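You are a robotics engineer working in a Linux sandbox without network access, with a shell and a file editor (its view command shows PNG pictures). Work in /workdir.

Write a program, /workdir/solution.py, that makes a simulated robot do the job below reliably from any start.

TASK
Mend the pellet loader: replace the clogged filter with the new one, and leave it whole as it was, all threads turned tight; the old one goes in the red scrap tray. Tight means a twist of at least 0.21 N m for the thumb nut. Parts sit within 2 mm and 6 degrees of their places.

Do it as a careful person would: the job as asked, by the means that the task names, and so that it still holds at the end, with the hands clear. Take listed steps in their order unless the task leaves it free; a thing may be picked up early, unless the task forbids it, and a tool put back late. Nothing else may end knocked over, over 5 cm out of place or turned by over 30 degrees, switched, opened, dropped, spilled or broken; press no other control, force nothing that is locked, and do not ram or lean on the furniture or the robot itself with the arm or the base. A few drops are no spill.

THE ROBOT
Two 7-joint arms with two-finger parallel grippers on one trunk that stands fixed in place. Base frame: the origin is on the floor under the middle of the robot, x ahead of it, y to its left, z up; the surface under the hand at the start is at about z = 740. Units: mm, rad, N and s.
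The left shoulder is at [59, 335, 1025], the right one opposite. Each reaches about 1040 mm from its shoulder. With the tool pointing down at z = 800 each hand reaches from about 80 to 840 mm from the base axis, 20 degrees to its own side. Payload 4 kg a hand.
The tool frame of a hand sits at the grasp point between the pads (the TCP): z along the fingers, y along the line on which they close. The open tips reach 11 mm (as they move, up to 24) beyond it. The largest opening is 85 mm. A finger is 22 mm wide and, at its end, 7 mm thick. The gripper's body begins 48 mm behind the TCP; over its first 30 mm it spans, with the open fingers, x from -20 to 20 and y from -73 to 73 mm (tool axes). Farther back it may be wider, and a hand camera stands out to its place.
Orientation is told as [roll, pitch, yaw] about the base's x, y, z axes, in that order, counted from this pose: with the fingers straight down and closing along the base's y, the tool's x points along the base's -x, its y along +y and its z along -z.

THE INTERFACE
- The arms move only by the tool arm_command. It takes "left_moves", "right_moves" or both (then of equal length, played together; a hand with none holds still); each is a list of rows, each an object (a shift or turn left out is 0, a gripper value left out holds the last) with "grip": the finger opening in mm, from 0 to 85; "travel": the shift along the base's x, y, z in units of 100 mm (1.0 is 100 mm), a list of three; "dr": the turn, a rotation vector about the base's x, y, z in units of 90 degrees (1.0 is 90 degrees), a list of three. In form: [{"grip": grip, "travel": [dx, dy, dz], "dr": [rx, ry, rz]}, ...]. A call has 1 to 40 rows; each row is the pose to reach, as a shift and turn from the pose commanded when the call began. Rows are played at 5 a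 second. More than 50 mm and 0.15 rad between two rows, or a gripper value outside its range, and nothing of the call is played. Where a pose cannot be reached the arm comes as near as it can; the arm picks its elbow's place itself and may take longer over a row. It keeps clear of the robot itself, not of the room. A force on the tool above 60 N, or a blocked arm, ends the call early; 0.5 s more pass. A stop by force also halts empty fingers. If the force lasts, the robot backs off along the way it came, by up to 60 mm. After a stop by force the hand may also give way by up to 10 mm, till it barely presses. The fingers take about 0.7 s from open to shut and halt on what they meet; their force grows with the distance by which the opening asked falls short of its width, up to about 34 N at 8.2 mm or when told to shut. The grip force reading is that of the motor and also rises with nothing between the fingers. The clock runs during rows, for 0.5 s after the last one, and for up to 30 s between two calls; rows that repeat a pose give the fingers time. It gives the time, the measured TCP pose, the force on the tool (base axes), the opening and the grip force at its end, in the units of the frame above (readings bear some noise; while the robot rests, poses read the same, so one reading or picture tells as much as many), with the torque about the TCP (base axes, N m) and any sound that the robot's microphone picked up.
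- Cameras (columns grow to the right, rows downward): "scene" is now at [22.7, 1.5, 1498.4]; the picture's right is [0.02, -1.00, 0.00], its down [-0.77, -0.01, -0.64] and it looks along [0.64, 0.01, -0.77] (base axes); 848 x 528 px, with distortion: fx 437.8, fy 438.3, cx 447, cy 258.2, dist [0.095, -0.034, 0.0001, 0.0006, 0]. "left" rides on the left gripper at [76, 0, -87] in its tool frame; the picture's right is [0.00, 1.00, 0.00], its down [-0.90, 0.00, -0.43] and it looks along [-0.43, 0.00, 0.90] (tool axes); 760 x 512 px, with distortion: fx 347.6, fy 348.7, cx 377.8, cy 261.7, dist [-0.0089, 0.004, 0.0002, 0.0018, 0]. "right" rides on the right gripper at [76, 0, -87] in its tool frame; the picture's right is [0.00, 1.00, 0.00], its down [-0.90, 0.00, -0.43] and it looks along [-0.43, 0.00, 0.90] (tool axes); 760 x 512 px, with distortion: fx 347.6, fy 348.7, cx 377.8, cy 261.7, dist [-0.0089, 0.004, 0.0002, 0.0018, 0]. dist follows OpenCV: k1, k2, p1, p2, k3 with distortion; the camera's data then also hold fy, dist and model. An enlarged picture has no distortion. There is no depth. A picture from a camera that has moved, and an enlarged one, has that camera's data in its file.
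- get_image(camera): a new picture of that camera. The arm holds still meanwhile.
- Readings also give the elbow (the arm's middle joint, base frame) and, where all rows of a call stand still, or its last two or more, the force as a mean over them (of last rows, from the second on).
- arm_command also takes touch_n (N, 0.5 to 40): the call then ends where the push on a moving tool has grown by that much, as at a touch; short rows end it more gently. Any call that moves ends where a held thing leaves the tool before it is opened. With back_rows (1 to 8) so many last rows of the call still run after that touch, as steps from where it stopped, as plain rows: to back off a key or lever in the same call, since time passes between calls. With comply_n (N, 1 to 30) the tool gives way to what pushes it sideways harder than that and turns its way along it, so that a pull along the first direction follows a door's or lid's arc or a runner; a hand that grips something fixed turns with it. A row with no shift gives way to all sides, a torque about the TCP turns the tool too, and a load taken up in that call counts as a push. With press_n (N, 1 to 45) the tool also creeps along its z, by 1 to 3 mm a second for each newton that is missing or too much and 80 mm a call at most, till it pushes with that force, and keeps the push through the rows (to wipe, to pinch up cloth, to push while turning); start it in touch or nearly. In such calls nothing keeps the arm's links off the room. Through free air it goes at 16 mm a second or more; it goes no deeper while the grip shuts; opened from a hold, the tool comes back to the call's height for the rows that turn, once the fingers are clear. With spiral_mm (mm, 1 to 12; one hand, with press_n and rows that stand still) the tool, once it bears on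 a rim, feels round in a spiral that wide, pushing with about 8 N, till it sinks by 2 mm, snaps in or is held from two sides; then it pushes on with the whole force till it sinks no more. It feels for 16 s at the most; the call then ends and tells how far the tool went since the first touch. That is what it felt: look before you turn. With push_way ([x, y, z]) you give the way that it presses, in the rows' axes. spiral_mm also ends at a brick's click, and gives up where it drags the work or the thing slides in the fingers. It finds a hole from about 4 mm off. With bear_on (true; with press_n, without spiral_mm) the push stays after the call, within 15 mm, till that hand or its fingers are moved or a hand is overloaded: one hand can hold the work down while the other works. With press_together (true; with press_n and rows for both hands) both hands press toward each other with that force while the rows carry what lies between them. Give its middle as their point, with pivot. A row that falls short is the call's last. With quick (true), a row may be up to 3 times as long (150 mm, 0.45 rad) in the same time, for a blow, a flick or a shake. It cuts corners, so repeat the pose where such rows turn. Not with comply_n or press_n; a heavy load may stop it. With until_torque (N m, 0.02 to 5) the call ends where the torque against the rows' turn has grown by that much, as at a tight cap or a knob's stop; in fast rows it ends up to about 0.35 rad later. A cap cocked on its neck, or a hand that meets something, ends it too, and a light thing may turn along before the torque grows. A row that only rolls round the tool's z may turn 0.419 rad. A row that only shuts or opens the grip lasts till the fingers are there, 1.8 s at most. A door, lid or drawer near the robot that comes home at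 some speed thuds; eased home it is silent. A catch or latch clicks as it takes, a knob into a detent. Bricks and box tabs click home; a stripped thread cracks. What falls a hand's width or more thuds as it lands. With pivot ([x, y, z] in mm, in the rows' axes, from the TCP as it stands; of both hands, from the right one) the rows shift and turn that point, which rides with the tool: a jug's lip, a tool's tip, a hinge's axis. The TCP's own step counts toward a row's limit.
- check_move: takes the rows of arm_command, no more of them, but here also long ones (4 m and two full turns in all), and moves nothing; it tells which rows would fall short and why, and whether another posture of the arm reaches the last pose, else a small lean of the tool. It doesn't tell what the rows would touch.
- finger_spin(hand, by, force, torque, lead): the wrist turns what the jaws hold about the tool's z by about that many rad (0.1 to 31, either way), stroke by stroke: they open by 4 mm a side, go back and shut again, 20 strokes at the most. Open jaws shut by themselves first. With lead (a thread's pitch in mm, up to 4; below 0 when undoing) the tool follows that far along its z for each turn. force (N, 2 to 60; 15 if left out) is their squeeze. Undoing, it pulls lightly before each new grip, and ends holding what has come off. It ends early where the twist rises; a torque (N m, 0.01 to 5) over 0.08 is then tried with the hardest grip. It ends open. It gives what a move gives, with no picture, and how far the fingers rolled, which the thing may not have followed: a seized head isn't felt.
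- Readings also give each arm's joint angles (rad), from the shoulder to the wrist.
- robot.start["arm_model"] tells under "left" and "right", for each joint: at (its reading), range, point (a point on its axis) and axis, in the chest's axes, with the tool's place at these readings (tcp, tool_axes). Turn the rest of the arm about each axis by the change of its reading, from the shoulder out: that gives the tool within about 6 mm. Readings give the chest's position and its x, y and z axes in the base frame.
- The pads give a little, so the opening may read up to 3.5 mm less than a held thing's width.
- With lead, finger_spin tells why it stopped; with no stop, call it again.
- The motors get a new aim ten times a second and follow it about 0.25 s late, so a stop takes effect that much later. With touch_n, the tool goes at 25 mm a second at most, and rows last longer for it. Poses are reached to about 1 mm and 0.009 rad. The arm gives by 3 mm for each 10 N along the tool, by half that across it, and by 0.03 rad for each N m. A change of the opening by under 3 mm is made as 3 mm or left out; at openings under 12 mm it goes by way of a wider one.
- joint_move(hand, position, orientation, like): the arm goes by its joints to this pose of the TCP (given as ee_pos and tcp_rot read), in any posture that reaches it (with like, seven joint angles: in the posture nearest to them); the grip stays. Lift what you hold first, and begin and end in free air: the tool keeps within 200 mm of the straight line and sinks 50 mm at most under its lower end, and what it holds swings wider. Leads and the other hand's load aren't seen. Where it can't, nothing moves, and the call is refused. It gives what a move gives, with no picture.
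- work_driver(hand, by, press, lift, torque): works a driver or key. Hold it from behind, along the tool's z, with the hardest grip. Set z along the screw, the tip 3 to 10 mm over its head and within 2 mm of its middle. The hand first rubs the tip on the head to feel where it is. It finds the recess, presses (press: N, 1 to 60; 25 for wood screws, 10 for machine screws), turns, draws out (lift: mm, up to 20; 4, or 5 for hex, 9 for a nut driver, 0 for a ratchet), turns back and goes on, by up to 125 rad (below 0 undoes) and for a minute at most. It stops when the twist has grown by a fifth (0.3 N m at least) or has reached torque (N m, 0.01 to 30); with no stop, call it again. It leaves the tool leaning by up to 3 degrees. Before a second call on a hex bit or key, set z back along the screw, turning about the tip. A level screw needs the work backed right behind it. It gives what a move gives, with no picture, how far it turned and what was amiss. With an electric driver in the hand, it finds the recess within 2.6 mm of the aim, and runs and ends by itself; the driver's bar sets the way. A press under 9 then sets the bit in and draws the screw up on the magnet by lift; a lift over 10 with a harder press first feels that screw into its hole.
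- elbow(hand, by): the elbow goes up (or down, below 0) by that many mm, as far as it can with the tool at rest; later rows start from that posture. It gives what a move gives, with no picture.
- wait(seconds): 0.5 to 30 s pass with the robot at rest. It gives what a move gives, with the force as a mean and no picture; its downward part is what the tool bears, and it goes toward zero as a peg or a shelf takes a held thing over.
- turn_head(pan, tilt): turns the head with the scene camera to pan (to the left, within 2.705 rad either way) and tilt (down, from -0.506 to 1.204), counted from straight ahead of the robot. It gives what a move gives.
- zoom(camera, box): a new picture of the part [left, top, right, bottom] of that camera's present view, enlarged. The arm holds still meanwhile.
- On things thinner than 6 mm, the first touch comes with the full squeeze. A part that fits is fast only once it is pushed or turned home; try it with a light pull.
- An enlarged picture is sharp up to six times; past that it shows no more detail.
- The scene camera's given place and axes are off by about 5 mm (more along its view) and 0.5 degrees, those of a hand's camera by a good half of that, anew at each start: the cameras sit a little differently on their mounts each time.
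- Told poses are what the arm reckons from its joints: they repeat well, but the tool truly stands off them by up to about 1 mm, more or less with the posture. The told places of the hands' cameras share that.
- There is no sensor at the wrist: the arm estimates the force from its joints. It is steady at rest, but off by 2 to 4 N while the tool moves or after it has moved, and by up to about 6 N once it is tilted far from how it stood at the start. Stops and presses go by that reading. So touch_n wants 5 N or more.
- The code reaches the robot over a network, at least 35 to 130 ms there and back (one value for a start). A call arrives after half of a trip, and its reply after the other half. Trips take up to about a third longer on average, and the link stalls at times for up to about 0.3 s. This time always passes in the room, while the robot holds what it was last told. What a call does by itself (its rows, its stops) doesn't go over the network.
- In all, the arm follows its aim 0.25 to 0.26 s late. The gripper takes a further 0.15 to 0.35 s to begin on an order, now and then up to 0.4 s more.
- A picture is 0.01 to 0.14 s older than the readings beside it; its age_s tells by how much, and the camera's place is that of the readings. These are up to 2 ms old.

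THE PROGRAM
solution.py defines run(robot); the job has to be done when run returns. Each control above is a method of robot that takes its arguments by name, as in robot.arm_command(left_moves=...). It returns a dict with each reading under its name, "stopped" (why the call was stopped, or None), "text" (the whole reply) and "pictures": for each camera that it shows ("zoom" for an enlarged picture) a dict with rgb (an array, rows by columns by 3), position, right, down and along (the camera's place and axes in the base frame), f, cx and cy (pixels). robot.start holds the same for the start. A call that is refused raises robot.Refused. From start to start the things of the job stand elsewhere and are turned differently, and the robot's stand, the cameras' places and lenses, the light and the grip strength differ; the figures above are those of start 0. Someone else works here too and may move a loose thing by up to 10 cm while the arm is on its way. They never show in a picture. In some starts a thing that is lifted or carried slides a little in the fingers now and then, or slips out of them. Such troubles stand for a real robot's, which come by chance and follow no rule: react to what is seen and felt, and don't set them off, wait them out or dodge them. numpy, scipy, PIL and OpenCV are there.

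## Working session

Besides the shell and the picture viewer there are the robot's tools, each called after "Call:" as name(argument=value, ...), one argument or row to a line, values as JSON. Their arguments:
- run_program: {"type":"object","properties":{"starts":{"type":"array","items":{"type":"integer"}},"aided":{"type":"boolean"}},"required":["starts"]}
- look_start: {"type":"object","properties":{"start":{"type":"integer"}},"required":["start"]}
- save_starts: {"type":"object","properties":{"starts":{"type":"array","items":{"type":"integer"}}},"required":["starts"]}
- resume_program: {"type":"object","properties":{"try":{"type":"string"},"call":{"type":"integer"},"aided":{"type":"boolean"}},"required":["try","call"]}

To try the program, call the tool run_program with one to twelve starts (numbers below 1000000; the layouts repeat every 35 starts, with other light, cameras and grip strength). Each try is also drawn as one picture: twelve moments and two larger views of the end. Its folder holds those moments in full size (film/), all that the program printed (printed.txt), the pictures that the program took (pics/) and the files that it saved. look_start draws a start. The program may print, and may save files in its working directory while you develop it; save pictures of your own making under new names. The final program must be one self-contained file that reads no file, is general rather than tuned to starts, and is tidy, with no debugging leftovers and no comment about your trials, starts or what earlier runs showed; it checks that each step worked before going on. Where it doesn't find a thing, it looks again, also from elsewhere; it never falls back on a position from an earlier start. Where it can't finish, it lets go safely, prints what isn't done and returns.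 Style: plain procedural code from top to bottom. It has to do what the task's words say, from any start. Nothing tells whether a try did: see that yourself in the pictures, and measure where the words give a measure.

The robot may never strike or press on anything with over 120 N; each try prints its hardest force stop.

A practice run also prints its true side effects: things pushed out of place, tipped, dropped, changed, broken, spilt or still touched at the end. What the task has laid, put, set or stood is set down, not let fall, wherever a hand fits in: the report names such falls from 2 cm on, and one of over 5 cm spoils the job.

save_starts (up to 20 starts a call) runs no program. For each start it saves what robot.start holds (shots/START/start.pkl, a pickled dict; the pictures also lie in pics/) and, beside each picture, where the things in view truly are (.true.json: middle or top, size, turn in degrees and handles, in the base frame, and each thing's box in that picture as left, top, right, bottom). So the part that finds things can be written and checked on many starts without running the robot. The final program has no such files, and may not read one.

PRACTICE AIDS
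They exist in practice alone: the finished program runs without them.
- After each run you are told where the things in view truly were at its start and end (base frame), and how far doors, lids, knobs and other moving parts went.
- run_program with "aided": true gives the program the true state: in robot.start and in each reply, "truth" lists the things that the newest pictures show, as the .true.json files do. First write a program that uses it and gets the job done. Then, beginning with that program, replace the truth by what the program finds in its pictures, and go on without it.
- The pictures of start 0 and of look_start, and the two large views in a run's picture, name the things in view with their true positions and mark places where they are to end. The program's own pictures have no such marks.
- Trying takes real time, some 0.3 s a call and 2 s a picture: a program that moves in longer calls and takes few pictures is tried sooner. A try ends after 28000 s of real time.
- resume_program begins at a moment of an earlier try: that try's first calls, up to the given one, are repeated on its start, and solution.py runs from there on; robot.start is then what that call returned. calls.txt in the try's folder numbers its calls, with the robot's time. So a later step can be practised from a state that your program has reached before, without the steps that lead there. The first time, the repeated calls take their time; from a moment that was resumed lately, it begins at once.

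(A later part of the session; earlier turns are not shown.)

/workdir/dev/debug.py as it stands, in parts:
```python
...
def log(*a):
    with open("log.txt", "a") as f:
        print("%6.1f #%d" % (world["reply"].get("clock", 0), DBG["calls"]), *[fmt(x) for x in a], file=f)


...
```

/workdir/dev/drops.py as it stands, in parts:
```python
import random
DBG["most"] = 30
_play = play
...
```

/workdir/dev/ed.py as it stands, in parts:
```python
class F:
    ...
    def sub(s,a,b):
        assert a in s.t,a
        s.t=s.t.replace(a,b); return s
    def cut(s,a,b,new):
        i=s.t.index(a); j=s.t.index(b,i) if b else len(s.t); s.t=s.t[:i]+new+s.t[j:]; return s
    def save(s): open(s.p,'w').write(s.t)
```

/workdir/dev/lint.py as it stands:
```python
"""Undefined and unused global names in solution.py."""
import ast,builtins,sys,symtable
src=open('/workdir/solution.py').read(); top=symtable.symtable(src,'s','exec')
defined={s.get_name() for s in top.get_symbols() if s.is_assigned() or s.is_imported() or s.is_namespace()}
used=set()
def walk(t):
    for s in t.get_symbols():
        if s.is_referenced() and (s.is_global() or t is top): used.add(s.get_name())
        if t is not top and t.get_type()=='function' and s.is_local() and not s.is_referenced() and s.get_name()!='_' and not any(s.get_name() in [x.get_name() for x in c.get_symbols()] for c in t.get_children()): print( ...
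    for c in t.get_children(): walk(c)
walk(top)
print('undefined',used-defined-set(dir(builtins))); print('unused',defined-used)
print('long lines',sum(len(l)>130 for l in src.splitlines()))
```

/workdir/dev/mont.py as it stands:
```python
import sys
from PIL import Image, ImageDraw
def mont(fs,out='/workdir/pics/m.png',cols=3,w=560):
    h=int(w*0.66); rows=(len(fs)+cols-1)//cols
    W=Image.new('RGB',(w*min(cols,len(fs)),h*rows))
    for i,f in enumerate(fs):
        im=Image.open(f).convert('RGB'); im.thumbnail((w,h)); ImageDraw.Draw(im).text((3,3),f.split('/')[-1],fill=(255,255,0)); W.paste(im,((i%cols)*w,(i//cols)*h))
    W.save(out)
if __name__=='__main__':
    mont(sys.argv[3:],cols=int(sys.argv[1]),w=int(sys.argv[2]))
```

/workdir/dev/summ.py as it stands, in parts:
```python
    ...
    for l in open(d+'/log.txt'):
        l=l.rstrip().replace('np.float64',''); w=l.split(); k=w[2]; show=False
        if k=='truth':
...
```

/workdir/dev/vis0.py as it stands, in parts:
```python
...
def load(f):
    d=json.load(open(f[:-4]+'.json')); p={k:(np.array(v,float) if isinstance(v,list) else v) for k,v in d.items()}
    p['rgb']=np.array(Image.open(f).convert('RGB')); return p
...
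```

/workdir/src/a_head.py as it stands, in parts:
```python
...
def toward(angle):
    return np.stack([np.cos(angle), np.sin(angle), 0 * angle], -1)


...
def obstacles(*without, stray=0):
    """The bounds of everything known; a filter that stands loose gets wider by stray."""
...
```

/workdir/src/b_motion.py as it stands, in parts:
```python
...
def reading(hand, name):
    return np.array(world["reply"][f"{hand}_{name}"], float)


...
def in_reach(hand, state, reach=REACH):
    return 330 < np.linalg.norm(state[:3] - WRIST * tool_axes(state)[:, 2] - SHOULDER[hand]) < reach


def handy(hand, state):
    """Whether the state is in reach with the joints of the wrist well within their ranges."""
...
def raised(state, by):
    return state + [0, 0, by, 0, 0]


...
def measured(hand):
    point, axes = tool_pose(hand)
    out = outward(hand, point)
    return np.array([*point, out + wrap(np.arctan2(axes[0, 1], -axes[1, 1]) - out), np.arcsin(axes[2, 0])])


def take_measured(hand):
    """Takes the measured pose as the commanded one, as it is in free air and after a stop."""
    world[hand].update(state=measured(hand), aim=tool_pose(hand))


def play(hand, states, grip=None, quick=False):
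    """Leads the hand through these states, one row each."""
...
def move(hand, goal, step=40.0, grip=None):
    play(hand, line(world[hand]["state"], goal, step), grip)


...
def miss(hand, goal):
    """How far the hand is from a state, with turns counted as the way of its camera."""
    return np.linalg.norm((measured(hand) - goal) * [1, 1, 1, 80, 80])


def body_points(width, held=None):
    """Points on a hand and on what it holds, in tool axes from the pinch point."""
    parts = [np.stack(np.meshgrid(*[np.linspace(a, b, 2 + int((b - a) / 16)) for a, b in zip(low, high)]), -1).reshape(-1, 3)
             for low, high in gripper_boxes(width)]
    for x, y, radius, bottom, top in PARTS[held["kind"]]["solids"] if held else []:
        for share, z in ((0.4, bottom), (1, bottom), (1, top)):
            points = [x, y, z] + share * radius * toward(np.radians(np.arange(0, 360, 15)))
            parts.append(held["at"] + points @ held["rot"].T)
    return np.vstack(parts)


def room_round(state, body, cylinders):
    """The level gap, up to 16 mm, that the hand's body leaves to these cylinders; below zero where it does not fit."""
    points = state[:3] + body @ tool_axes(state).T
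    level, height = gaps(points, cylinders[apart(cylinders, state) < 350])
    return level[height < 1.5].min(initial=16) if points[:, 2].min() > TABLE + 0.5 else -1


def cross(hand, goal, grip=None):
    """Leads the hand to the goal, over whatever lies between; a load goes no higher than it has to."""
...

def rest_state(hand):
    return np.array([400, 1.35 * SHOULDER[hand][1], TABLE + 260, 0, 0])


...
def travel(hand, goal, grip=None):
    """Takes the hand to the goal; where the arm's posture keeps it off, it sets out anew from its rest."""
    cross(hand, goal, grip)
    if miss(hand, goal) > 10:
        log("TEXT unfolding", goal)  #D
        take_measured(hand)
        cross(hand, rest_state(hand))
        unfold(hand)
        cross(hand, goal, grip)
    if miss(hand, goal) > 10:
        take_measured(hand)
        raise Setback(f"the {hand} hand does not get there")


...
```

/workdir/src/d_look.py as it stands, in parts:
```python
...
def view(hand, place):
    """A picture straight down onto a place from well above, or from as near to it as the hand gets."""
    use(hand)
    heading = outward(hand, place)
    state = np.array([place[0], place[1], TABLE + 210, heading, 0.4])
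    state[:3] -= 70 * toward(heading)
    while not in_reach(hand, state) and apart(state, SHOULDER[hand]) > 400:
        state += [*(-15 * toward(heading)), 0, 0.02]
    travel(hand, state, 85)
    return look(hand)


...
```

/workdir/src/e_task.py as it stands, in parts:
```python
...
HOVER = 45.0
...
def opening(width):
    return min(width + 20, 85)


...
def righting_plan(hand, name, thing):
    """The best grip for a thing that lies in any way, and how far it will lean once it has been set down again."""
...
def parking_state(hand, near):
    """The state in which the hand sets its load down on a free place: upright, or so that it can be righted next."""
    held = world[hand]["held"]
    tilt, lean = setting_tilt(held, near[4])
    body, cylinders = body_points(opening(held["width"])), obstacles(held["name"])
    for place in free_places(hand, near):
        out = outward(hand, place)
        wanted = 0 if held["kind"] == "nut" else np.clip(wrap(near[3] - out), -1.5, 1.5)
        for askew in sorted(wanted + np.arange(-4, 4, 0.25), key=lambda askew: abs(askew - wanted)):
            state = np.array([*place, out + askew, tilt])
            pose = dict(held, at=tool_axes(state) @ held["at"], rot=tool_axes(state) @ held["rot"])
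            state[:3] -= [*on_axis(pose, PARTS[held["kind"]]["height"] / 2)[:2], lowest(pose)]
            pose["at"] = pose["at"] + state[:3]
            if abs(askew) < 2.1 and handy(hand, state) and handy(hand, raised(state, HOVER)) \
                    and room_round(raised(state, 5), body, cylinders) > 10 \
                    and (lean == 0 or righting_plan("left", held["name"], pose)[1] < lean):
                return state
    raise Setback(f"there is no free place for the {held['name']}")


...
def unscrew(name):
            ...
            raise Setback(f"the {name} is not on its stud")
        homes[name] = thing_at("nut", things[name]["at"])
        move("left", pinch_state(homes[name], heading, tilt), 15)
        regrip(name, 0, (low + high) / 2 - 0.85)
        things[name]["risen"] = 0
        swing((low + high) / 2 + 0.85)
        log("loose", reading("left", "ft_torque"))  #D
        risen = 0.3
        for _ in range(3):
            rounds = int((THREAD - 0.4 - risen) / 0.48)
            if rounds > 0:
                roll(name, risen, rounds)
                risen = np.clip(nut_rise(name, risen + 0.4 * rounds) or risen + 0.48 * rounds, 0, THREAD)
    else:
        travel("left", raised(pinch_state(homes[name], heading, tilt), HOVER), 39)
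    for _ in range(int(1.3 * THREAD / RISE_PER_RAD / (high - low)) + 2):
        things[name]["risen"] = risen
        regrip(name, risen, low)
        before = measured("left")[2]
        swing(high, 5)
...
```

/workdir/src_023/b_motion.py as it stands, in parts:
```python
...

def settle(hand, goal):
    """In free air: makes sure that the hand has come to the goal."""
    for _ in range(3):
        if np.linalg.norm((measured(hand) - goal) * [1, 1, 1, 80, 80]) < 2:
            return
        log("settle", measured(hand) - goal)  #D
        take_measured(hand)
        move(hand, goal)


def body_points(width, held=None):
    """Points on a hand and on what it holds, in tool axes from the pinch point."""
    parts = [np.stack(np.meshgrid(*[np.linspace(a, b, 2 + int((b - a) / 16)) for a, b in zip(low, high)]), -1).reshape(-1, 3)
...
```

```bash
cd /workdir; grep -v "  pose\|patches" runs/025_start47/log.txt | sed 's/np.float64//g' | cut -c1-190
```

```text
 258.7 #152 STEP remove ('lid',) 0
 261.0 #154   truth [('housing lid', [469.0, 189.0, 769.0], 666.0, -77.0, 133)] hand [471.64 196.   949.94  -0.31   0.4 ]
 263.1 #156   truth [] hand [614.3  243.21 949.71  -0.15   0.4 ]
 264.9 #158   truth [] hand [652.66 137.02 949.61  -0.31   0.4 ]
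 266.9 #160   truth [] hand [559.11  73.88 950.14  -0.47   0.4 ]
 266.9 #160 SEARCH lid [ 706.93 -114.84  752.  ] [ 725.71 -128.6   767.86] 136.617 -0.975
 266.9 #160 SEARCH lid [490.93 182.16 752.  ] [479.82 193.45 772.54] 132.926 0.545
 266.9 #160 RIGHTING lid left ((-0.8281551421138837), (-0.6), array([83. ,  0. ,  2.5]), 24)
 282.8 #162   truth [] hand [512.39 176.37 897.35  -0.82  -0.59]
 282.8 #162   sight new filter [581.12 184.4  740.  ] -5.959 0.041
 282.8 #162   sight nut 1 [714.17 280.29 740.  ] -6.000 0.000
 282.8 #162   sight nut 2 [631.23 309.33 740.  ] 1.058 0.560
 282.8 #162   sight nut 3 [568.74  29.23 740.  ] -6.000 0.000
 282.8 #162   sight lid [464.64 210.14 793.99] -0.077 0.485
 282.8 #162 seen lid [464.64 210.14 793.99] -0.597 0.485
 285.9 #164   truth [] hand [512.75 176.88 851.97  -0.82  -0.59]
 285.9 #164 between lid [-0.36  0.09  0.  ] [-0.54  0.29 -0.35  0.01  0.01] 0.208 0.434
 294.0 #167 settle [ 2.26  1.26 15.64  0.    0.02] [ 0.1   1.11 -0.2   1.05 -0.7   1.63  2.29]
 294.8 #168 settle [ -2.5   -2.03 -14.63   0.    -0.02] [ 0.12  1.13 -0.19  1.09 -0.68  1.56  2.3 ]
 295.5 #170   truth [] hand [486.69   1.39 871.52  -2.33   1.05]
 295.5 #170 hold lid [0.98 1.19 0.02] [ 0.33 -0.    0.41] [(0.06), (0.05)] [434.45 -36.7  817.86]
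 295.5 #170   sight new filter [569.13 173.5  740.  ] -6.000 0.000
 295.5 #170   sight nut 1 [713.16 280.28 740.  ] -6.000 0.000
 295.5 #170   sight nut 2 [615.93 291.06 740.  ] -6.000 0.000
 295.5 #170   sight nut 3 [566.69  27.43 740.  ] -6.000 0.000
 302.8 #175 set down [434.12 -35.48 762.41] 719.680 38.731
 305.9 #179   truth [] hand [486.26   1.82 859.55  -2.32   1.05]
 305.9 #179   sight lid [433.83 -25.26 782.4 ] -6.158 0.076
 312.1 #182   truth [] hand [284.62  82.12 948.75  -0.84   0.41]
 314.1 #184   truth [] hand [430.3   50.92 948.94  -0.65   0.4 ]
 316.0 #186   truth [('housing lid', [419.0, -54.0, 771.0], 740.0, 76.0, 0)] hand [410.95 -58.73 948.92  -0.84   0.4 ]
 317.8 #188   truth [] hand [300.49 -66.07 949.32  -1.02   0.4 ]
 317.8 #188 SEARCH lid [432.52 -56.29 792.  ] [432.33 -57.08 771.5 ] 0.000 0.539
 332.4 #190   truth [('housing lid', [419.0, -54.0, 771.0], 740.0, 76.0, 0)] hand [432.35 -56.45 835.9   -0.81   0.  ]
 332.4 #190   sight new filter [585.   193.08 740.  ] 6.000 0.012
 332.4 #190   sight nut 3 [580.68  39.8  740.  ] -0.029 0.515
 332.4 #190   sight lid [432.18 -57.06 740.  ] 0.503 0.491
 332.4 #190 seen lid [432.18 -57.06 740.  ] 0.798 0.491
 335.1 #192   truth [('housing lid', [419.0, -54.0, 771.0], 740.0, 76.0, 0)] hand [431.52 -56.77 790.8   -0.81   0.  ]
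 335.1 #192 between lid [-0.29  0.15  0.  ] [-0.66  0.29 -1.2  -0.    0.  ] 0.446 0.503
 339.4 #196   truth [('housing lid', [417.0, -56.0, 807.0], 775.0, 76.0, 0)] hand [429.32 -59.07 826.6   -0.81   0.  ]
 339.4 #196 hold lid [0.19 0.37 0.19] [ 0.  0. -0.] [(0.56), (0.56)] [430.01 -59.4  775.49]
 339.4 #196   sight new filter [572.7 166.1 740. ] -6.000 0.012
 339.4 #196   sight nut 3 [581.1   39.55 740.  ] 1.544 0.473
 341.9 #197 set down [430.85 -60.95 740.09] 739.897 0.115
 345.6 #201   truth [('housing lid', [416.0, -56.0, 771.0], 740.0, 76.0, 0)] hand [429.8  -59.91 835.4   -0.8    0.01]
 345.6 #201   sight lid [429.62 -59.79 740.  ] 0.421 0.485
 345.6 #201 STEP empty_hands () 0
 348.2 #203 STEP use ('left',) 0
 348.2 #203 STEP use ('right',) 0
 353.0 #206 END
```

View /workdir/runs/025_start47/film.png

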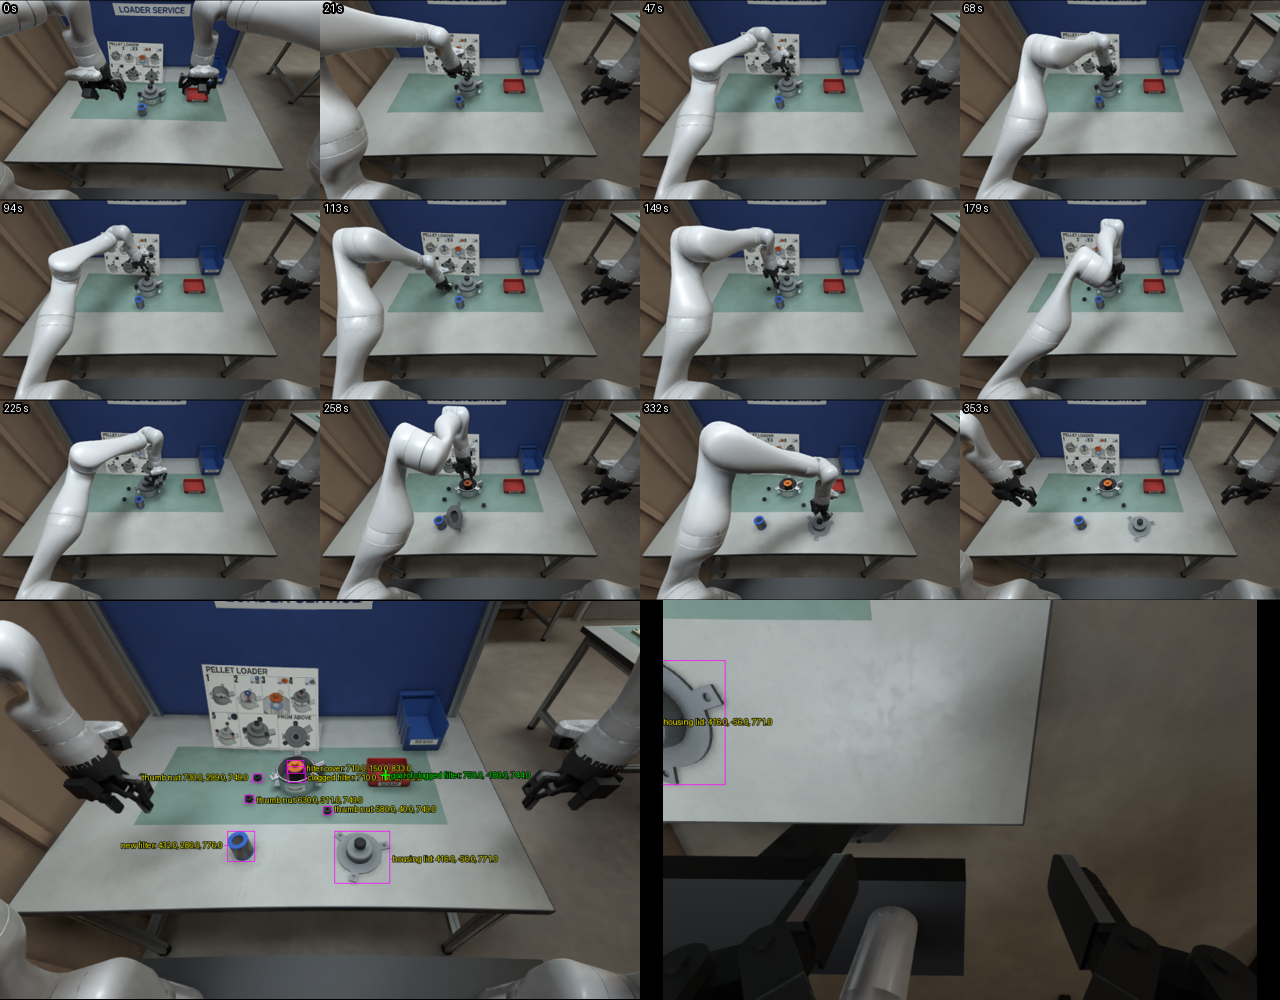

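```bash
cd /workdir && python3 - <<'EOF'
exec(open('dev/ed.py').read())
F('src/b_motion.py').sub('''    for _ in range(3):
        if miss(hand, goal) > 2:
            log("settle", measured(hand) - goal, reading(hand, "joint angles"))  #D
''','''    for _ in range(2):
        if miss(hand, goal) > 2:
            log("settle", measured(hand) - goal, reading(hand, "joint angles"))  #D
            play(hand, [goal] * 5)
        if miss(hand, goal) > 2:
            log("settle2", measured(hand) - goal, reading(hand, "joint angles"))  #D
''').save()
F('src/e_task.py').sub('''    body, cylinders = body_points(opening(held["width"])), obstacles(held["name"])
    for place in free_places''','''    body, cylinders, makeshift = body_points(opening(held["width"])), obstacles(held["name"]), []
    for place in free_places''').sub('''            if abs(askew) < 2.1 and handy(hand, state) and handy(hand, raised(state, HOVER)) \\
                    and room_round(raised(state, 5), body, cylinders) > 10 \\
                    and (lean == 0 or righting_plan("left", held["name"], pose)[1] < lean):
                return state
    raise Setback''','''            if abs(askew) > 2.1 or not in_reach(hand, state) or room_round(raised(state, 5), body, cylinders) < 10:
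                continue
            makeshift.append(state)
            if handy(hand, state) and handy(hand, raised(state, HOVER)):
                if lean == 0 or righting_plan("left", held["name"], pose)[1] < lean:
                    return state
    if makeshift:
        return makeshift[0]
    raise Setback''').save()
EOF
grep -h "settle" runs/023*/log.txt runs/024_start{46,50,52,53}/log.txt | cut -c1-90 | head -40; sed -i 's/DBG\["most"\] = 30/DBG["most"] = 14; DBG["tries"] = 4/' dev/drops.py;  python3 dev/build.py extra=dev/drops.py; python3 dev/lint.py | tail -3
```

```text
 348.7 #212 settle [13.27 -5.21  0.24  0.   -0.03]
 349.8 #213 settle [12.57 -4.44  0.35  0.   -0.03]
 350.8 #214 settle [11.11 -4.43  1.36  0.   -0.02]
 353.8 #217 settle [ 9.49 -3.85  1.09 -0.   -0.02]
1633 lines
undefined set()
unused {'run'}
long lines 13
```

```bash
cd /workdir && grep -l "#212 settle" runs/02[34]*/log.txt; grep -h -B8 -A12 "348.7 #212 settle" runs/02[34]*/log.txt | cut -c1-170; grep -h settle runs/019*/log.txt runs/020*/log.txt | cut -c1-90 | head -40
```

```text
runs/024_start53/log.txt
runs/024_start56/log.txt
 332.5 #199   sight cover [404.82 192.27 740.  ] -0.555 0.766
 332.5 #199 seen cover [404.82 192.27 740.  ] -0.017 0.766
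 335.8 #201   truth [('filter cover', [405.0, 193.0, 755.0], 740.0, -118.0, 0)] hand [404.52 192.46 763.8   -0.38   0.  ]
 335.8 #201 between cover [ 0.19 -0.03  0.  ] [-0.3   0.18 -0.2  -0.    0.  ] -0.706 0.745
 340.9 #204 DROP cover [409.82 188.55 776.03] r 253.173
 342.9 #208   truth [('filter cover', [410.0, 189.0, 755.0], 740.0, -125.0, 0)] hand [409.92 189.26 830.2   -0.38   0.  ]
 342.9 #208 LANDED cover ([410.0, 189.0, 755.0], [740.0, 769.0], 'tilt', 0, 'moved', 0)
 342.9 #208 STEP remove ('cover',) 2
 348.7 #212 settle [13.27 -5.21  0.24  0.   -0.03]
 349.8 #213 settle [12.57 -4.44  0.35  0.   -0.03]
 350.8 #214 settle [11.11 -4.43  1.36  0.   -0.02]
 351.6 #216   truth [] hand [243.07 256.56 950.95  -0.38   0.37]
 353.8 #217 settle [ 9.49 -3.85  1.09 -0.   -0.02]
 354.6 #219   truth [] hand [377.95 289.77 949.32  -0.12   0.4 ]
 356.5 #221   truth [('filter cover', [410.0, 189.0, 755.0], 740.0, -125.0, 0)] hand [409.88 188.3  949.99  -0.38   0.4 ]
 358.4 #223   truth [] hand [316.62 137.59 949.39  -0.64   0.4 ]
 358.4 #223 patches [[409.82, 188.55, 760.0, 0.23]]
 358.4 #223     pose [409.44 187.72 755.07] 0.029 740.175 0.758 0.763 True
 358.4 #223     pose [409.28 187.54 746.67] 3.111 731.841 0.711 0.763 False
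 358.4 #223     pose [410.92 186.45 750.07] 2.556 731.905 0.555 0.511 False
 358.4 #223     pose [409.71 186.87 751.43] 2.593 733.326 0.545 0.576 False
```

```bash
cd /workdir && python3 - <<'EOF'
exec(open('dev/ed.py').read())
F('src/b_motion.py').cut('''    for _ in range(2):
        if miss(hand, goal) > 2:''','def rest_state','''    if not settle(hand, goal):
        move(hand, goal)
        settle(hand, goal)


''').sub('''def body_points''','''def settle(hand, goal):
    """In free air: gives the hand time to come to the goal, and tells whether it did; if not, notes where it is."""
    for _ in range(2):
        if miss(hand, goal) < 2:
            return True
        log("settle", measured(hand) - goal, reading(hand, "joint angles"))  #D
        play(hand, [goal] * 4)
    take_measured(hand)
    return False


def body_points''').sub('''        log("TEXT unfolding", goal)  #D
        take_measured(hand)
''','''        log("TEXT unfolding", goal)  #D
''').sub('''    if miss(hand, goal) > 10:
        take_measured(hand)
        raise''','''    if miss(hand, goal) > 10:
        raise''').save()
F('src/d_look.py').sub('''        state += [*(-15 * toward(heading)), 0, 0.02]
    travel(hand, state, 85)''','''        state += [*(-15 * toward(heading)), 0, 0.02]
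    cross(hand, state, 85)''').save()
EOF
python3 dev/build.py extra=dev/drops.py; python3 dev/lint.py | tail -3
```

```text
1637 lines
undefined set()
unused {'run'}
long lines 13
```

Call:
run_program(
  starts=[49,50,56,59,48,51,54,55],
  aided=true,
)

```text
start 49: the program ran to its end; ended at 1404 s after 741 calls; force stops 0; side effects: none; picture: runs/026_start49/film.png
truly, at the start (base frame, mm): new filter middle [714.0, -60.0, 776.0], turned 164.0 degrees; housing lid middle [673.0, 100.0, 851.0], turned -90.0 degrees; thumb nut middle [740.0, 100.0, 834.0], turned -90.0 degrees; thumb nut middle [620.0, 169.0, 834.0], turned -90.0 degrees; thumb nut middle [620.0, 31.0, 834.0], turned -90.0 degrees; red scrap tray top [700.0, -230.0, 744.0], turned -90.0 degrees
truly, at the end (base frame, mm): housing lid middle [654.0, 110.0, 851.0], turned 30.0 degrees; thumb nut middle [740.0, 100.0, 834.0], turned 157.0 degrees; thumb nut middle [620.0, 169.0, 834.0], turned 179.0 degrees; thumb nut middle [620.0, 31.0, 834.0], turned -39.0 degrees; clogged filter middle [716.0, -228.0, 780.0], turned -118.0 degrees; red scrap tray top [711.0, -233.0, 744.0], turned -90.0 degrees
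remove nut 1: dropped
remove nut 2: dropped
remove nut 3: dropped
remove nut 3: dropped
remove nut 3: the nut 3 slipped out of the fingers
remove cover: dropped
remove cover: dropped
install lid: the lid slipped out of the fingers
install lid: dropped
install lid: the lid has shifted in the fingers
The new filter is in, the loader is closed and tight, and the clogged filter is in the tray.

start 50: the program ran to its end; ended at 1690 s after 700 calls; force stops 0; side effects: none; picture: runs/026_start50/film.png
truly, at the start (base frame, mm): new filter middle [607.0, -86.0, 776.0], turned 168.0 degrees; housing lid middle [673.0, 100.0, 851.0], turned -90.0 degrees; thumb nut middle [740.0, 100.0, 834.0], turned -90.0 degrees; thumb nut middle [620.0, 170.0, 834.0], turned -90.0 degrees; thumb nut middle [620.0, 31.0, 834.0], turned -90.0 degrees; red scrap tray top [700.0, -230.0, 744.0], turned -90.0 degrees
truly, at the end (base frame, mm): housing lid middle [673.0, 101.0, 851.0], turned -90.0 degrees; thumb nut middle [530.0, 210.0, 749.0], turned -171.0 degrees; thumb nut middle [470.0, 10.0, 749.0], turned 122.0 degrees; clogged filter middle [703.0, -236.0, 780.0], turned -120.0 degrees; red scrap tray top [700.0, -230.0, 744.0], turned -90.0 degrees
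remove nut 3: dropped
remove nut 3: dropped
install lid: dropped
install lid: dropped
fasten nut 1: dropped
fasten nut 1: the nut 1 could not be gripped
fasten nut 1: the left hand does not get there
fasten nut 1: the left hand does not get there
fasten nut 1: the left hand does not get there
fasten nut 1: debug abort
Not done (giving up): fasten nut 1, fasten nut 2, fasten nut 3, check_scrap old filter

start 56: the program ran to its end; ended at 1061 s after 406 calls; force stops 0; side effects: none; picture: runs/026_start56/film.png
truly, at the start (base frame, mm): new filter middle [479.0, 11.0, 776.0], turned -70.0 degrees; housing lid middle [673.0, 200.0, 851.0], turned -90.0 degrees; thumb nut middle [740.0, 200.0, 834.0], turned -90.0 degrees; thumb nut middle [620.0, 269.0, 834.0], turned -90.0 degrees; thumb nut middle [620.0, 131.0, 834.0], turned -90.0 degrees; red scrap tray top [700.0, -130.0, 744.0], turned -90.0 degrees
truly, at the end (base frame, mm): new filter middle [660.0, 200.0, 790.0], turned -46.0 degrees; filter cover middle [661.0, 200.0, 833.0], turned -90.0 degrees; housing lid middle [616.0, 452.0, 778.0], turned 82.0 degrees; thumb nut middle [758.0, 387.0, 749.0], turned -95.0 degrees; thumb nut middle [529.0, 311.0, 749.0], turned -153.0 degrees; thumb nut middle [520.0, 130.0, 749.0], turned 140.0 degrees; clogged filter middle [701.0, -130.0, 780.0], turned -114.0 degrees; red scrap tray top [700.0, -130.0, 744.0], turned -90.0 degrees
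install lid: dropped
install lid: dropped
install lid: stopped in row 1 (left hand): the held thing left the tool; the commanded pose is now the measured one
install lid: the lid is nowhere to be seen
install lid: the lid is nowhere to be seen
install lid: debug abort
Not done (giving up): install lid, fasten nut 1, fasten nut 2, fasten nut 3, check_scrap old filter

start 59: the program ran to its end; ended at 1533 s after 812 calls; force stops 0; side effects: none; picture: runs/026_start59/film.png
truly, at the start (base frame, mm): new filter middle [490.0, -61.0, 776.0], turned 42.0 degrees; housing lid middle [673.0, 0.0, 851.0], turned -90.0 degrees; thumb nut middle [740.0, 0.0, 834.0], turned -90.0 degrees; thumb nut middle [620.0, 69.0, 834.0], turned -90.0 degrees; thumb nut middle [620.0, -69.0, 834.0], turned -90.0 degrees; red scrap tray top [631.0, -215.0, 744.0], turned -89.0 degrees; scrap tray middle [631.0, -215.0, 757.0], turned -89.0 degrees
truly, at the end (base frame, mm): housing lid middle [673.0, 0.0, 851.0], turned -90.0 degrees; thumb nut middle [740.0, 0.0, 834.0], turned 157.0 degrees; thumb nut middle [620.0, 69.0, 834.0], turned -57.0 degrees; thumb nut middle [620.0, -69.0, 834.0], turned 155.0 degrees; clogged filter middle [634.0, -215.0, 780.0], turned -107.0 degrees; red scrap tray top [631.0, -215.0, 744.0], turned -89.0 degrees; scrap tray middle [631.0, -215.0, 757.0], turned -89.0 degrees
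remove nut 2: dropped
remove nut 2: dropped
scrap old filter: dropped
install lid: dropped
fasten nut 1: dropped
fasten nut 1: dropped
fasten nut 3: dropped
fasten nut 3: the nut 3 could not be gripped
The new filter is in, the loader is closed and tight, and the clogged filter is in the tray.

start 48: the program ran to its end; ended at 621 s after 341 calls; force stops 0; side effects: lf clogged was dropped, not set down; clogged filter was let fall 6 cm into its place; picture: runs/026_start48/film.png
truly, at the start (base frame, mm): new filter middle [696.0, -62.0, 776.0], turned -112.0 degrees; housing lid middle [673.0, 100.0, 851.0], turned -90.0 degrees; thumb nut middle [740.0, 100.0, 834.0], turned -90.0 degrees; thumb nut middle [620.0, 169.0, 834.0], turned -90.0 degrees; thumb nut middle [620.0, 31.0, 834.0], turned -90.0 degrees; red scrap tray top [700.0, -230.0, 744.0], turned -90.0 degrees
truly, at the end (base frame, mm): new filter middle [660.0, 100.0, 790.0], turned -66.0 degrees; filter cover middle [661.0, 100.0, 833.0], turned -91.0 degrees; housing lid middle [501.0, 124.0, 781.0], turned -89.0 degrees; thumb nut middle [730.0, 240.0, 749.0], turned -119.0 degrees; thumb nut middle [701.0, 712.0, 755.0], turned -97.0 degrees; thumb nut middle [530.0, -10.0, 749.0], turned 42.0 degrees; clogged filter middle [700.0, -235.0, 780.0], turned -84.0 degrees; red scrap tray top [700.0, -230.0, 744.0], turned -90.0 degrees
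remove nut 3: dropped
scrap old filter: dropped
scrap old filter: dropped
install lid: dropped
install lid: dropped
Not done (row 1 steps farther than a row can; nothing moved): install lid, fasten nut 1, fasten nut 2, fasten nut 3, check_scrap old filter
The hands could not be drawn clear: row 1 steps farther than a row can; nothing moved

start 51: the program ran to its end; ended at 438 s after 229 calls; force stops 0; side effects: none; picture: runs/026_start51/film.png
truly, at the start (base frame, mm): new filter middle [514.0, 40.0, 776.0], turned 3.0 degrees; housing lid middle [673.0, 0.0, 851.0], turned -90.0 degrees; thumb nut middle [740.0, 0.0, 834.0], turned -90.0 degrees; thumb nut middle [620.0, 70.0, 834.0], turned -90.0 degrees; thumb nut middle [620.0, -69.0, 834.0], turned -90.0 degrees; red scrap tray top [559.0, -279.0, 744.0], turned 24.0 degrees; scrap tray middle [559.0, -279.0, 757.0], turned 24.0 degrees
truly, at the end (base frame, mm): new filter middle [355.0, 91.0, 776.0], turned -34.0 degrees; filter cover middle [660.0, 0.0, 833.0], turned -90.0 degrees; housing lid middle [562.0, 311.0, 781.0], turned -9.0 degrees; thumb nut middle [711.0, 149.0, 749.0], turned -50.0 degrees; thumb nut middle [581.0, 161.0, 749.0], turned 177.0 degrees; thumb nut middle [500.0, -135.0, 749.0], turned -142.0 degrees; clogged filter middle [660.0, 0.0, 790.0], turned -90.0 degrees; red scrap tray top [559.0, -279.0, 744.0], turned 24.0 degrees; scrap tray middle [559.0, -279.0, 757.0], turned 24.0 degrees
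remove nut 3: dropped
remove lid: dropped
remove lid: dropped
remove lid: the lid slipped out of the fingers
remove lid: stopped in row 4 (left hand): the arm was blocked; the commanded pose is now the measured one
remove lid: stopped in row 3 (left hand): the arm was blocked; the commanded pose is now the measured one
remove lid: debug abort
Not done (giving up): remove lid, remove cover, scrap old filter, install new filter, install cover, install lid, fasten nut 1, fasten nut 2, fasten nut 3, check_scrap old filter
use right: stopped in row 2 (left hand): the arm was blocked; the commanded pose is now the measured one
use right: stopped in row 2 (left hand): the arm was blocked; the commanded pose is now the measured one

start 54: the program ran to its end; ended at 1052 s after 599 calls; force stops 0; side effects: none; picture: runs/026_start54/film.png
truly, at the start (base frame, mm): new filter middle [541.0, -29.0, 776.0], turned 180.0 degrees; housing lid middle [673.0, 0.0, 851.0], turned -90.0 degrees; thumb nut middle [740.0, 0.0, 834.0], turned -90.0 degrees; thumb nut middle [620.0, 70.0, 834.0], turned -90.0 degrees; thumb nut middle [620.0, -69.0, 834.0], turned -90.0 degrees; red scrap tray top [638.0, -268.0, 744.0], turned -106.0 degrees
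truly, at the end (base frame, mm): housing lid middle [673.0, 0.0, 851.0], turned -90.0 degrees; thumb nut middle [740.0, 0.0, 834.0], turned -134.0 degrees; thumb nut middle [620.0, 70.0, 834.0], turned 136.0 degrees; thumb nut middle [620.0, -69.0, 834.0], turned 46.0 degrees; clogged filter middle [644.0, -269.0, 780.0], turned -113.0 degrees; red scrap tray top [638.0, -268.0, 744.0], turned -106.0 degrees; scrap tray middle [638.0, -268.0, 757.0], turned -106.0 degrees
remove nut 2: dropped
remove nut 3: dropped
remove cover: dropped
install cover: dropped
install lid: dropped
fasten nut 3: dropped
The new filter is in, the loader is closed and tight, and the clogged filter is in the tray.

start 55: the program ran to its end; ended at 540 s after 276 calls; force stops 1, the hardest at 60 N; side effects: lf lid is still touched; picture: runs/026_start55/film.png
truly, at the start (base frame, mm): new filter middle [700.0, -66.0, 776.0], turned 18.0 degrees; housing lid middle [673.0, 100.0, 851.0], turned -90.0 degrees; thumb nut middle [740.0, 100.0, 834.0], turned -90.0 degrees; thumb nut middle [620.0, 169.0, 834.0], turned -90.0 degrees; thumb nut middle [620.0, 31.0, 834.0], turned -90.0 degrees; red scrap tray top [700.0, -230.0, 744.0], turned -90.0 degrees
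truly, at the end (base frame, mm): new filter middle [700.0, -66.0, 776.0], turned 18.0 degrees; filter cover middle [660.0, 100.0, 833.0], turned -90.0 degrees; housing lid middle [505.0, 461.0, 818.0], turned -162.0 degrees; thumb nut middle [730.0, 239.0, 749.0], turned -90.0 degrees; thumb nut middle [530.0, 210.0, 749.0], turned -112.0 degrees; thumb nut middle [531.0, -10.0, 749.0], turned -4.0 degrees; clogged filter middle [660.0, 100.0, 790.0], turned -90.0 degrees; red scrap tray top [700.0, -230.0, 744.0], turned -90.0 degrees
remove nut 1: dropped
remove nut 1: dropped
remove lid: dropped
remove lid: dropped
remove lid: stopped in row 19 (left hand): the force on the tool passed its limit at 60 N (the readings are from after the stop); the commanded pose is now the measured one
remove lid: stopped in row 2 (left hand): the arm was blocked (forearm on something outside); the commanded pose is now the measured one
remove lid: stopped in row 2 (left hand): the arm was blocked (forearm on something outside); the commanded pose is now the measured one
remove lid: debug abort
Not done (giving up): remove lid, remove cover, scrap old filter, install new filter, install cover, install lid, fasten nut 1, fasten nut 2, fasten nut 3, check_scrap old filter
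empty_hands: stopped in row 2 (left hand): the arm was blocked (forearm on something outside); the commanded pose is now the measured one
empty_hands: stopped in row 2 (left hand): the arm was blocked (forearm on something outside); the commanded pose is now the measured one
empty_hands: stopped in row 2 (left hand): the arm was blocked (forearm on something outside); the commanded pose is now the measured one
empty_hands: stopped in row 2 (left hand): the arm was blocked (forearm on something outside); the commanded pose is now the measured one
empty_hands: stopped in row 2 (left hand): the arm was blocked (forearm on something outside); the commanded pose is now the measured one
empty_hands: stopped in row 3 (left hand): the arm was blocked (forearm on something outside); the commanded pose is now the measured one
The hands could not be drawn clear: giving up
```

```bash
cd /workdir; cat > dev/lg.py <<'EOF'
"""lg.py RUN FROM_CALL TO_CALL [-a]: compact log"""
import sys,re
a,b=int(sys.argv[2]),int(sys.argv[3])
for l in open(f'/workdir/runs/{sys.argv[1]}/log.txt'):
    w=l.split()
    if a<=int(w[1][1:])<=b and ('-a' in sys.argv or w[2] not in ('pose','patches','sight') and not (w[2]=='truth' and w[3]=='[]') and not (w[2]=='SEARCH' and float(w[-1])<.3)):
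        print(re.sub(r' +',' ',re.sub(r'np.float64\((-?\d+\.\d{0,2})\d*(e-?\d+)?\)',r'\1',l.rstrip()))[:230])
EOF
for s in 48 51 55; do echo == $s; n=$(grep -m1 "DROP lid" runs/026_start$s/log.txt | awk '{print substr($2,2)}'); python3 dev/lg.py 026_start$s $n 2000 | head -48; done
```

```text
== 48
 523.0 #297 DROP lid [625.55 100.67 859.03] r 35.786
 524.9 #301 truth [('new filter', [660.0, 100.0, 790.0], 754.0, -66.0, 0), ('filter cover', [661.0, 100.0, 833.0], 818.0, -91.0, 0)] hand [643.15 101.09 942.7 -0.88 0.01]
 524.9 #301 LANDED lid ([415.0, 85.0, 767.0], [659.0, 874.0], 'tilt', 133, 'moved', 211)
 524.9 #301 STEP install ('lid',) 1
 533.6 #309 SEARCH lid [421.55 109.67 752. ] [425.27 79.34 772.54] 132.926 0.383
 533.6 #309 RIGHTING lid left (0.71, -0.6, array([83. , 0. , 2.5]), 24)
 579.0 #318 truth [('housing lid', [415.0, 85.0, 767.0], 659.0, -97.0, 133)] hand [436.38 89.15 950.36 -0.56 0.41]
 580.9 #320 SEARCH lid [421.56 62.24 808. ] [426.57 80.79 772.54] 132.926 0.610
 580.9 #320 RIGHTING lid left (0.65, -0.30, array([83. , 0. , 2.5]), 24)
 597.1 #322 seen lid [409. 66.4 793.99] 0.781 0.399
 600.4 #324 between lid [ 0.05 -0.77 0. ] [-0.53 0.16 0.13 0. 0. ] 1.216 0.516
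 605.5 #327 DROP lid [344.49 -58.98 831.94] r 354.812
 607.4 #331 truth [('housing lid', [402.0, 56.0, 857.0], 737.0, -78.0, 109)] hand [410.08 50.6 952.46 0.72 0.08]
 607.4 #331 LANDED lid ([402.0, 56.0, 857.0], [737.0, 977.0], 'tilt', 109, 'moved', 129)
 607.4 #331 STEP install ('lid',) 2
 611.5 #332 settle [ 99.34 162.32 31.08 -0.11 -0.95] [ 2.81 -0.9 1.61 1.73 0.66 1.95 -0.29]
 612.9 #333 settle [ 99.34 162.32 31.08 -0.11 -0.95] [ 2.81 -0.9 1.61 1.73 0.66 1.95 -0.29]
 614.2 #334 STEP empty_hands () 0
 614.2 #334 STEP use ('left',) 0
 614.2 #334 STEP use ('right',) 0
 617.9 #336 settle [32.32 25.6 20.52 -0.44 -0.8 ] [ 2.95 -0.78 3.06 1.05 0.42 2.05 0.64]
 619.2 #337 settle [32.22 25.6 20.62 -0.44 -0.8 ] [ 2.95 -0.78 3.05 1.05 0.42 2.05 0.64]
 620.6 #339 END
== 51
 318.5 #173 DROP lid [605.34 -17.66 859.17] r 58.246
 320.4 #177 LANDED lid ([492.0, -17.0, 781.0], [693.0, 869.0], 'tilt', 133, 'moved', 113)
 320.4 #177 STEP remove ('lid',) 1
 328.9 #185 SEARCH lid [515.34 -32.66 800. ] [500.49 -17.36 772.54] 132.926 0.602
 328.9 #185 RIGHTING lid left (-3.09, -0.6, array([83. , 0. , 2.5]), 24)
 353.3 #187 NOTICE nut 3 [ 531.92 -109.89 740. ] [ 499.78 -134.34 740. ] 0.545
 353.3 #187 seen lid [523.6 -16.45 793.99] 3.007 0.478
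 356.7 #189 between lid [-0.2 -0.24 0. ] [ 0.46 -0.03 0.02 -0. 0. ] -0.040 0.529
 365.7 #192 DROP lid [538.37 284.17 837.66] r 308.496
 367.6 #196 LANDED lid ([513.0, 250.0, 781.0], [699.0, 864.0], 'tilt', 133, 'moved', 43)
 367.6 #196 STEP remove ('lid',) 2
 378.4 #204 SEARCH lid [535.37 266.17 808. ] [516.47 258.08 772.54] 132.926 0.577
 378.4 #204 RIGHTING lid left (-2.02, -0.6, array([83. , 0. , 2.5]), 24)
 406.9 #206 seen lid [526.41 278.58 793.99] -1.983 0.498
 410.1 #208 between lid [0.22 0.24 0. ] [ 0.52 -0.43 -0.57 -0. 0. ] -0.370 0.496
 417.2 #211 settle [ 1.92 2.27 15.94 -0. 0.02] [-0.88 1.41 -1.16 0.84 0.16 1.74 1.89]
 418.6 #212 settle [ 1.92 2.08 15.92 -0. 0.02] [-0.88 1.41 -1.16 0.84 0.16 1.74 1.89]
 420.8 #214 settle [ 1.48 1.3 13.09 -0. 0.01] [-0.87 1.41 -1.16 0.84 0.16 1.73 1.9 ]
 421.9 #215 TEXT ['stopped in row 4 (left hand): the held thing left the tool; the commanded pose is now the measured one'] [567.82 399.71 856.6 -1.77 1.04] [-2.6 1. 1.1] 0.0
 421.9 #215 STEP remove ('lid',) 3
 426.3 #219 TEXT ['the left upper arm leant on something, up to 34 N', 'stops so far: 1', 'stopped in row 4 (left hand): the arm was blocked; the commanded pose is now the measured one'] [541.18 386.31 910.6 -1.55 0.95] [-1.3 1.4 
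 426.3 #219 STEP remove ('lid',) 4
 427.1 #220 TEXT ['the left upper arm leant on something, up to 10 N', 'stops so far: 1'] [542.29 384.39 910.53 -1.55 0.95] [-1.2 1.9 -0.7] 84.8
 428.0 #221 TEXT ['the left upper arm leant on something, up to 19 N', 'stops so far: 1'] [541.86 386.71 955.8 -1.54 0.95] [-1.1 1.9 -1.5] 84.8
 429.2 #222 TEXT ['the left upper arm leant on something, up to 48 N', 'hardest press of base, trunk or arm so far: 42 N', 'stops so far: 2', 'stopped in row 3 (left hand): the arm was blocked; the commanded pose is now the measur
 429.2 #222 STEP remove ('lid',) 5
 429.2 #222 STEP empty_hands () 0
 429.2 #222 STEP use ('left',) 0
 429.2 #222 STEP use ('right',) 0
 430.1 #223 TEXT ['the left upper arm leant on something, up to 30 N', 'hardest press of base, trunk or arm so far: 42 N', 'stops so far: 2'] [523.19 361.08 955.64 -1.41 0.91] [-1.2 2.9 -2.1] 84.8
 431.0 #224 TEXT ['the left upper arm leant on something, up to 46 N', 'hardest press of base, trunk or arm so far: 42 N', 'stops so far: 3', 'stopped in row 2 (left hand): the arm was blocked; the commanded pose is now the measur
 431.0 #224 STEP use ('right',) 1
 431.8 #225 TEXT ['the left upper arm leant on something, up to 15 N', 'hardest press of base, trunk or arm so far: 42 N', 'stops so far: 3'] [521.36 356.17 958.03 -1.41 0.9 ] [-0.6 2.5 -2. ] 84.8
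 433.5 #226 TEXT ['the left upper arm leant on something, up to 36 N', 'hardest press of base, trunk or arm so far: 42 N', 'stops so far: 4', 'stopped in row 2 (left hand): the arm was blocked; the commanded pose is now the measur
 433.5 #226 STEP use ('right',) 2
 434.4 #227 TEXT ['hardest press of base, trunk or arm so far: 42 N', 'stops so far: 4'] [519.25 350.54 962.46 -1.39 0.89] [-1.1 1.6 -1.5] 84.8
 438.0 #228 TEXT ['hardest press of base, trunk or arm so far: 42 N', 'stops so far: 4'] [ 399.73 445.7 1000.1 0. 0. ] [ 0.4 -0.4 0. ] 84.8
 438.0 #229 END
== 55
 355.5 #202 DROP lid [601.56 99.33 859.51] r 58.566
 357.6 #206 LANDED lid ([409.0, 81.0, 768.0], [664.0, 872.0], 'tilt', 133, 'moved', 193)
 357.6 #206 STEP remove ('lid',) 1
 403.0 #220 truth [('filter cover', [660.0, 100.0, 833.0], 818.0, -90.0, 0), ('clogged filter', [660.0, 100.0, 790.0], 754.0, -90.0, 0)] hand [680.52 98.8 949.92 -0.36 0.4 ]
 442.7 #228 truth [('housing lid', [409.0, 81.0, 768.0], 664.0, -88.0, 133)] hand [420.72 99.14 949.72 -0.57 0.4 ]
 444.7 #230 SEARCH lid [426.12 54.32 800. ] [420.99 77.47 772.54] 132.926 0.634
 444.7 #230 RIGHTING lid left (1.03, -0.6, array([83. , 0. , 2.5]), 24)
 462.6 #232 seen lid [409.39 58.82 793.99] 0.875 0.537
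 466.3 #234 between lid [ 0.08 -0.3 0. ] [ 0.12 -0.28 -0.79 -0.01 -0. ] -0.917 0.527
 473.9 #237 settle [ 7.59 12.48 22.51 0.02 -0.09] [ 1.66 1.11 0.62 1.03 0.25 1.64 -2.13]
 475.4 #238 settle [ 7.58 12.57 22.68 0.02 -0.09] [ 1.66 1.11 0.62 1.03 0.25 1.64 -2.13]
 477.6 #240 settle [ 6.44 11.72 21.69 0.02 -0.09] [ 1.66 1.11 0.62 1.02 0.25 1.65 -2.13]
 479.1 #241 settle [ 6.64 11.82 21.69 0.02 -0.09] [ 1.66 1.11 0.62 1.02 0.25 1.65 -2.13]
 480.5 #242 TEXT unfolding [ 323.55 -109.14 870.97 0.88 1.05]
 486.6 #243 DROP lid [385.76 356.43 843.66] r 376.005
 488.7 #247 LANDED lid ([283.0, 359.0, 766.0], [657.0, 874.0], 'tilt', 133, 'moved', 103)
 488.7 #247 STEP remove ('lid',) 2
 492.7 #248 settle [37.8 5.54 3.01 0.01 -0.05] [-0.13 -0.57 0. 2.53 -0.02 0.83 0.05]
 494.1 #249 settle [37.9 5.54 3.01 0.01 -0.05] [-0.13 -0.57 0. 2.53 -0.02 0.83 0.05]
 496.6 #251 settle [37.1 4.74 3.11 0.01 -0.05] [-0.21 -0.57 -0.03 2.53 -0.07 0.84 0.13]
 498.0 #252 settle [37.1 4.74 3.01 0.01 -0.05] [-0.21 -0.57 -0.03 2.53 -0.07 0.84 0.13]
 505.5 #260 SEARCH lid [271.76 332.43 800. ] [289.25 348.91 774.18] 132.926 0.504
 505.5 #260 RIGHTING lid left (0.32, -0.6, array([83. , 0. , 2.5]), 24)
 521.2 #262 seen lid [267.93 347.97 795.63] 0.370 0.444
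 523.9 #264 between lid [0.67 0.51 0. ] [ 0.05 0.57 -0.08 0. -0. ] -2.194 0.374
 531.8 #267 TEXT ['the left forearm leant on something, up to 55 N', 'stops so far: 1, the hardest at 60 N', 'stopped in row 19 (left hand): the force on the tool passed its limit at 60 N (the readings are from after the stop); th
 531.8 #267 STEP remove ('lid',) 3
 532.8 #268 TEXT ['the left forearm leant on something, up to 46 N', 'hardest press of base, trunk or arm so far: 41 N', 'stops so far: 2, the hardest at 60 N', 'stopped in row 2 (left hand): the arm was blocked (forearm on someth
 532.8 #268 STEP remove ('lid',) 4
 533.8 #269 TEXT ['the left forearm leant on something, up to 45 N', 'hardest press of base, trunk or arm so far: 41 N', 'stops so far: 3, the hardest at 60 N', 'stopped in row 2 (left hand): the arm was blocked (forearm on someth
 533.8 #269 STEP remove ('lid',) 5
 533.8 #269 STEP empty_hands () 0
 534.8 #270 TEXT ['the left forearm leant on something, up to 55 N', 'hardest press of base, trunk or arm so far: 50 N', 'stops so far: 4, the hardest at 60 N', 'stopped in row 2 (left hand): the arm was blocked (forearm on someth
 534.8 #270 STEP empty_hands () 1
 535.9 #271 TEXT ['the left forearm leant on something, up to 55 N', 'hardest press of base, trunk or arm so far: 52 N', 'stops so far: 5, the hardest at 60 N', 'stopped in row 2 (left hand): the arm was blocked (forearm on someth
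 535.9 #271 STEP empty_hands () 2
 537.0 #272 TEXT ['the left forearm leant on something, up to 59 N', 'hardest press of base, trunk or arm so far: 57 N', 'stops so far: 6, the hardest at 60 N', 'stopped in row 2 (left hand): the arm was blocked (forearm on someth
 537.0 #272 STEP empty_hands () 3
 538.0 #273 TEXT ['the left forearm leant on something, up to 61 N', 'hardest press of base, trunk or arm so far: 61 N', 'stops so far: 7, the hardest at 60 N', 'stopped in row 2 (left hand): the arm was blocked (forearm on someth
 538.0 #273 STEP empty_hands () 4
 539.1 #274 TEXT ['the left forearm leant on something, up to 63 N', 'hardest press of base, trunk or arm so far: 62 N', 'stops so far: 8, the hardest at 60 N', 'stopped in row 2 (left hand): the arm was blocked (forearm on someth
 539.1 #274 STEP empty_hands () 5
 540.2 #275 TEXT ['the left forearm leant on something, up to 63 N', 'hardest press of base, trunk or arm so far: 63 N', 'stops so far: 9, the hardest at 60 N', 'stopped in row 3 (left hand): the arm was blocked (forearm on someth
 540.2 #276 END
```

```bash
cd /workdir && python3 - <<'EOF'
import pickle,numpy as np
from scipy.spatial.transform import Rotation as R
np.set_printoptions(precision=2,suppress=True)
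d=pickle.load(open('shots/0/start.pkl','rb')); m=d['arm_model']['left']; print(m)
EOF
ls runs/026_start51/film runs/026_start55/film; grep "#267 TEXT" runs/026_start55/log.txt | cut -c300-; python3 dev/mont.py 2 800 $(ls runs/026_start51/film/* | tail -4 | head -2) $(ls runs/026_start55/film/* | tail -4 | head -2)
```

```text
{'at': [-0.11135, 0.33074, -0.43965, 1.41686, 0.13998, 1.42419, 2.81626], 'range': [[-3.05433, 3.05433], [-2.19911, 2.19911], [-3.05433, 3.05433], [0.03491, 2.53073], [-3.05433, 3.05433], [-2.04204, 2.04204], [-3.05433, 3.05433]], 'point': [[60.0, 330.0, -128.4], [59.4, 335.3, 0.0], [126.6, 349.3, 199.0], [192.6, 350.8, 398.8], [385.9, 278.4, 369.4], [485.1, 244.6, 354.0], [485.1, 244.3, 186.6]], 'axis': [[0.0, 0.0, -1.0], [-0.1111, 0.9938, 0.0], [0.3227, 0.0361, 0.9458], [0.2995, 0.944, -0.1382], [0.9367, -0.3184, -0.1453], [0.3218, 0.9468, -0.0002], [0.0006, -0.0004, -1.0]], 'slides': [False, False, False, False, False, False, False], 'tcp': [485.2, 244.3, 44.5], 'tool_axes': [[-1.0, 0.0023, -0.0006], [0.0023, 1.0, -0.0004], [0.0006, -0.0004, -1.0]]}
runs/026_start51/film:
00_0s.png
01_17s.png
02_48s.png
03_71s.png
04_93s.png
05_117s.png
06_149s.png
07_191s.png
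08_246s.png
09_291s.png
10_368s.png
11_438s.png

runs/026_start55/film:
00_0s.png
01_18s.png
02_49s.png
03_86s.png
04_112s.png
05_133s.png
06_169s.png
07_219s.png
08_278s.png
09_358s.png
10_488s.png
11_540s.png
31   0.94] [ 1.   0.8 -4.9] 24.0
```

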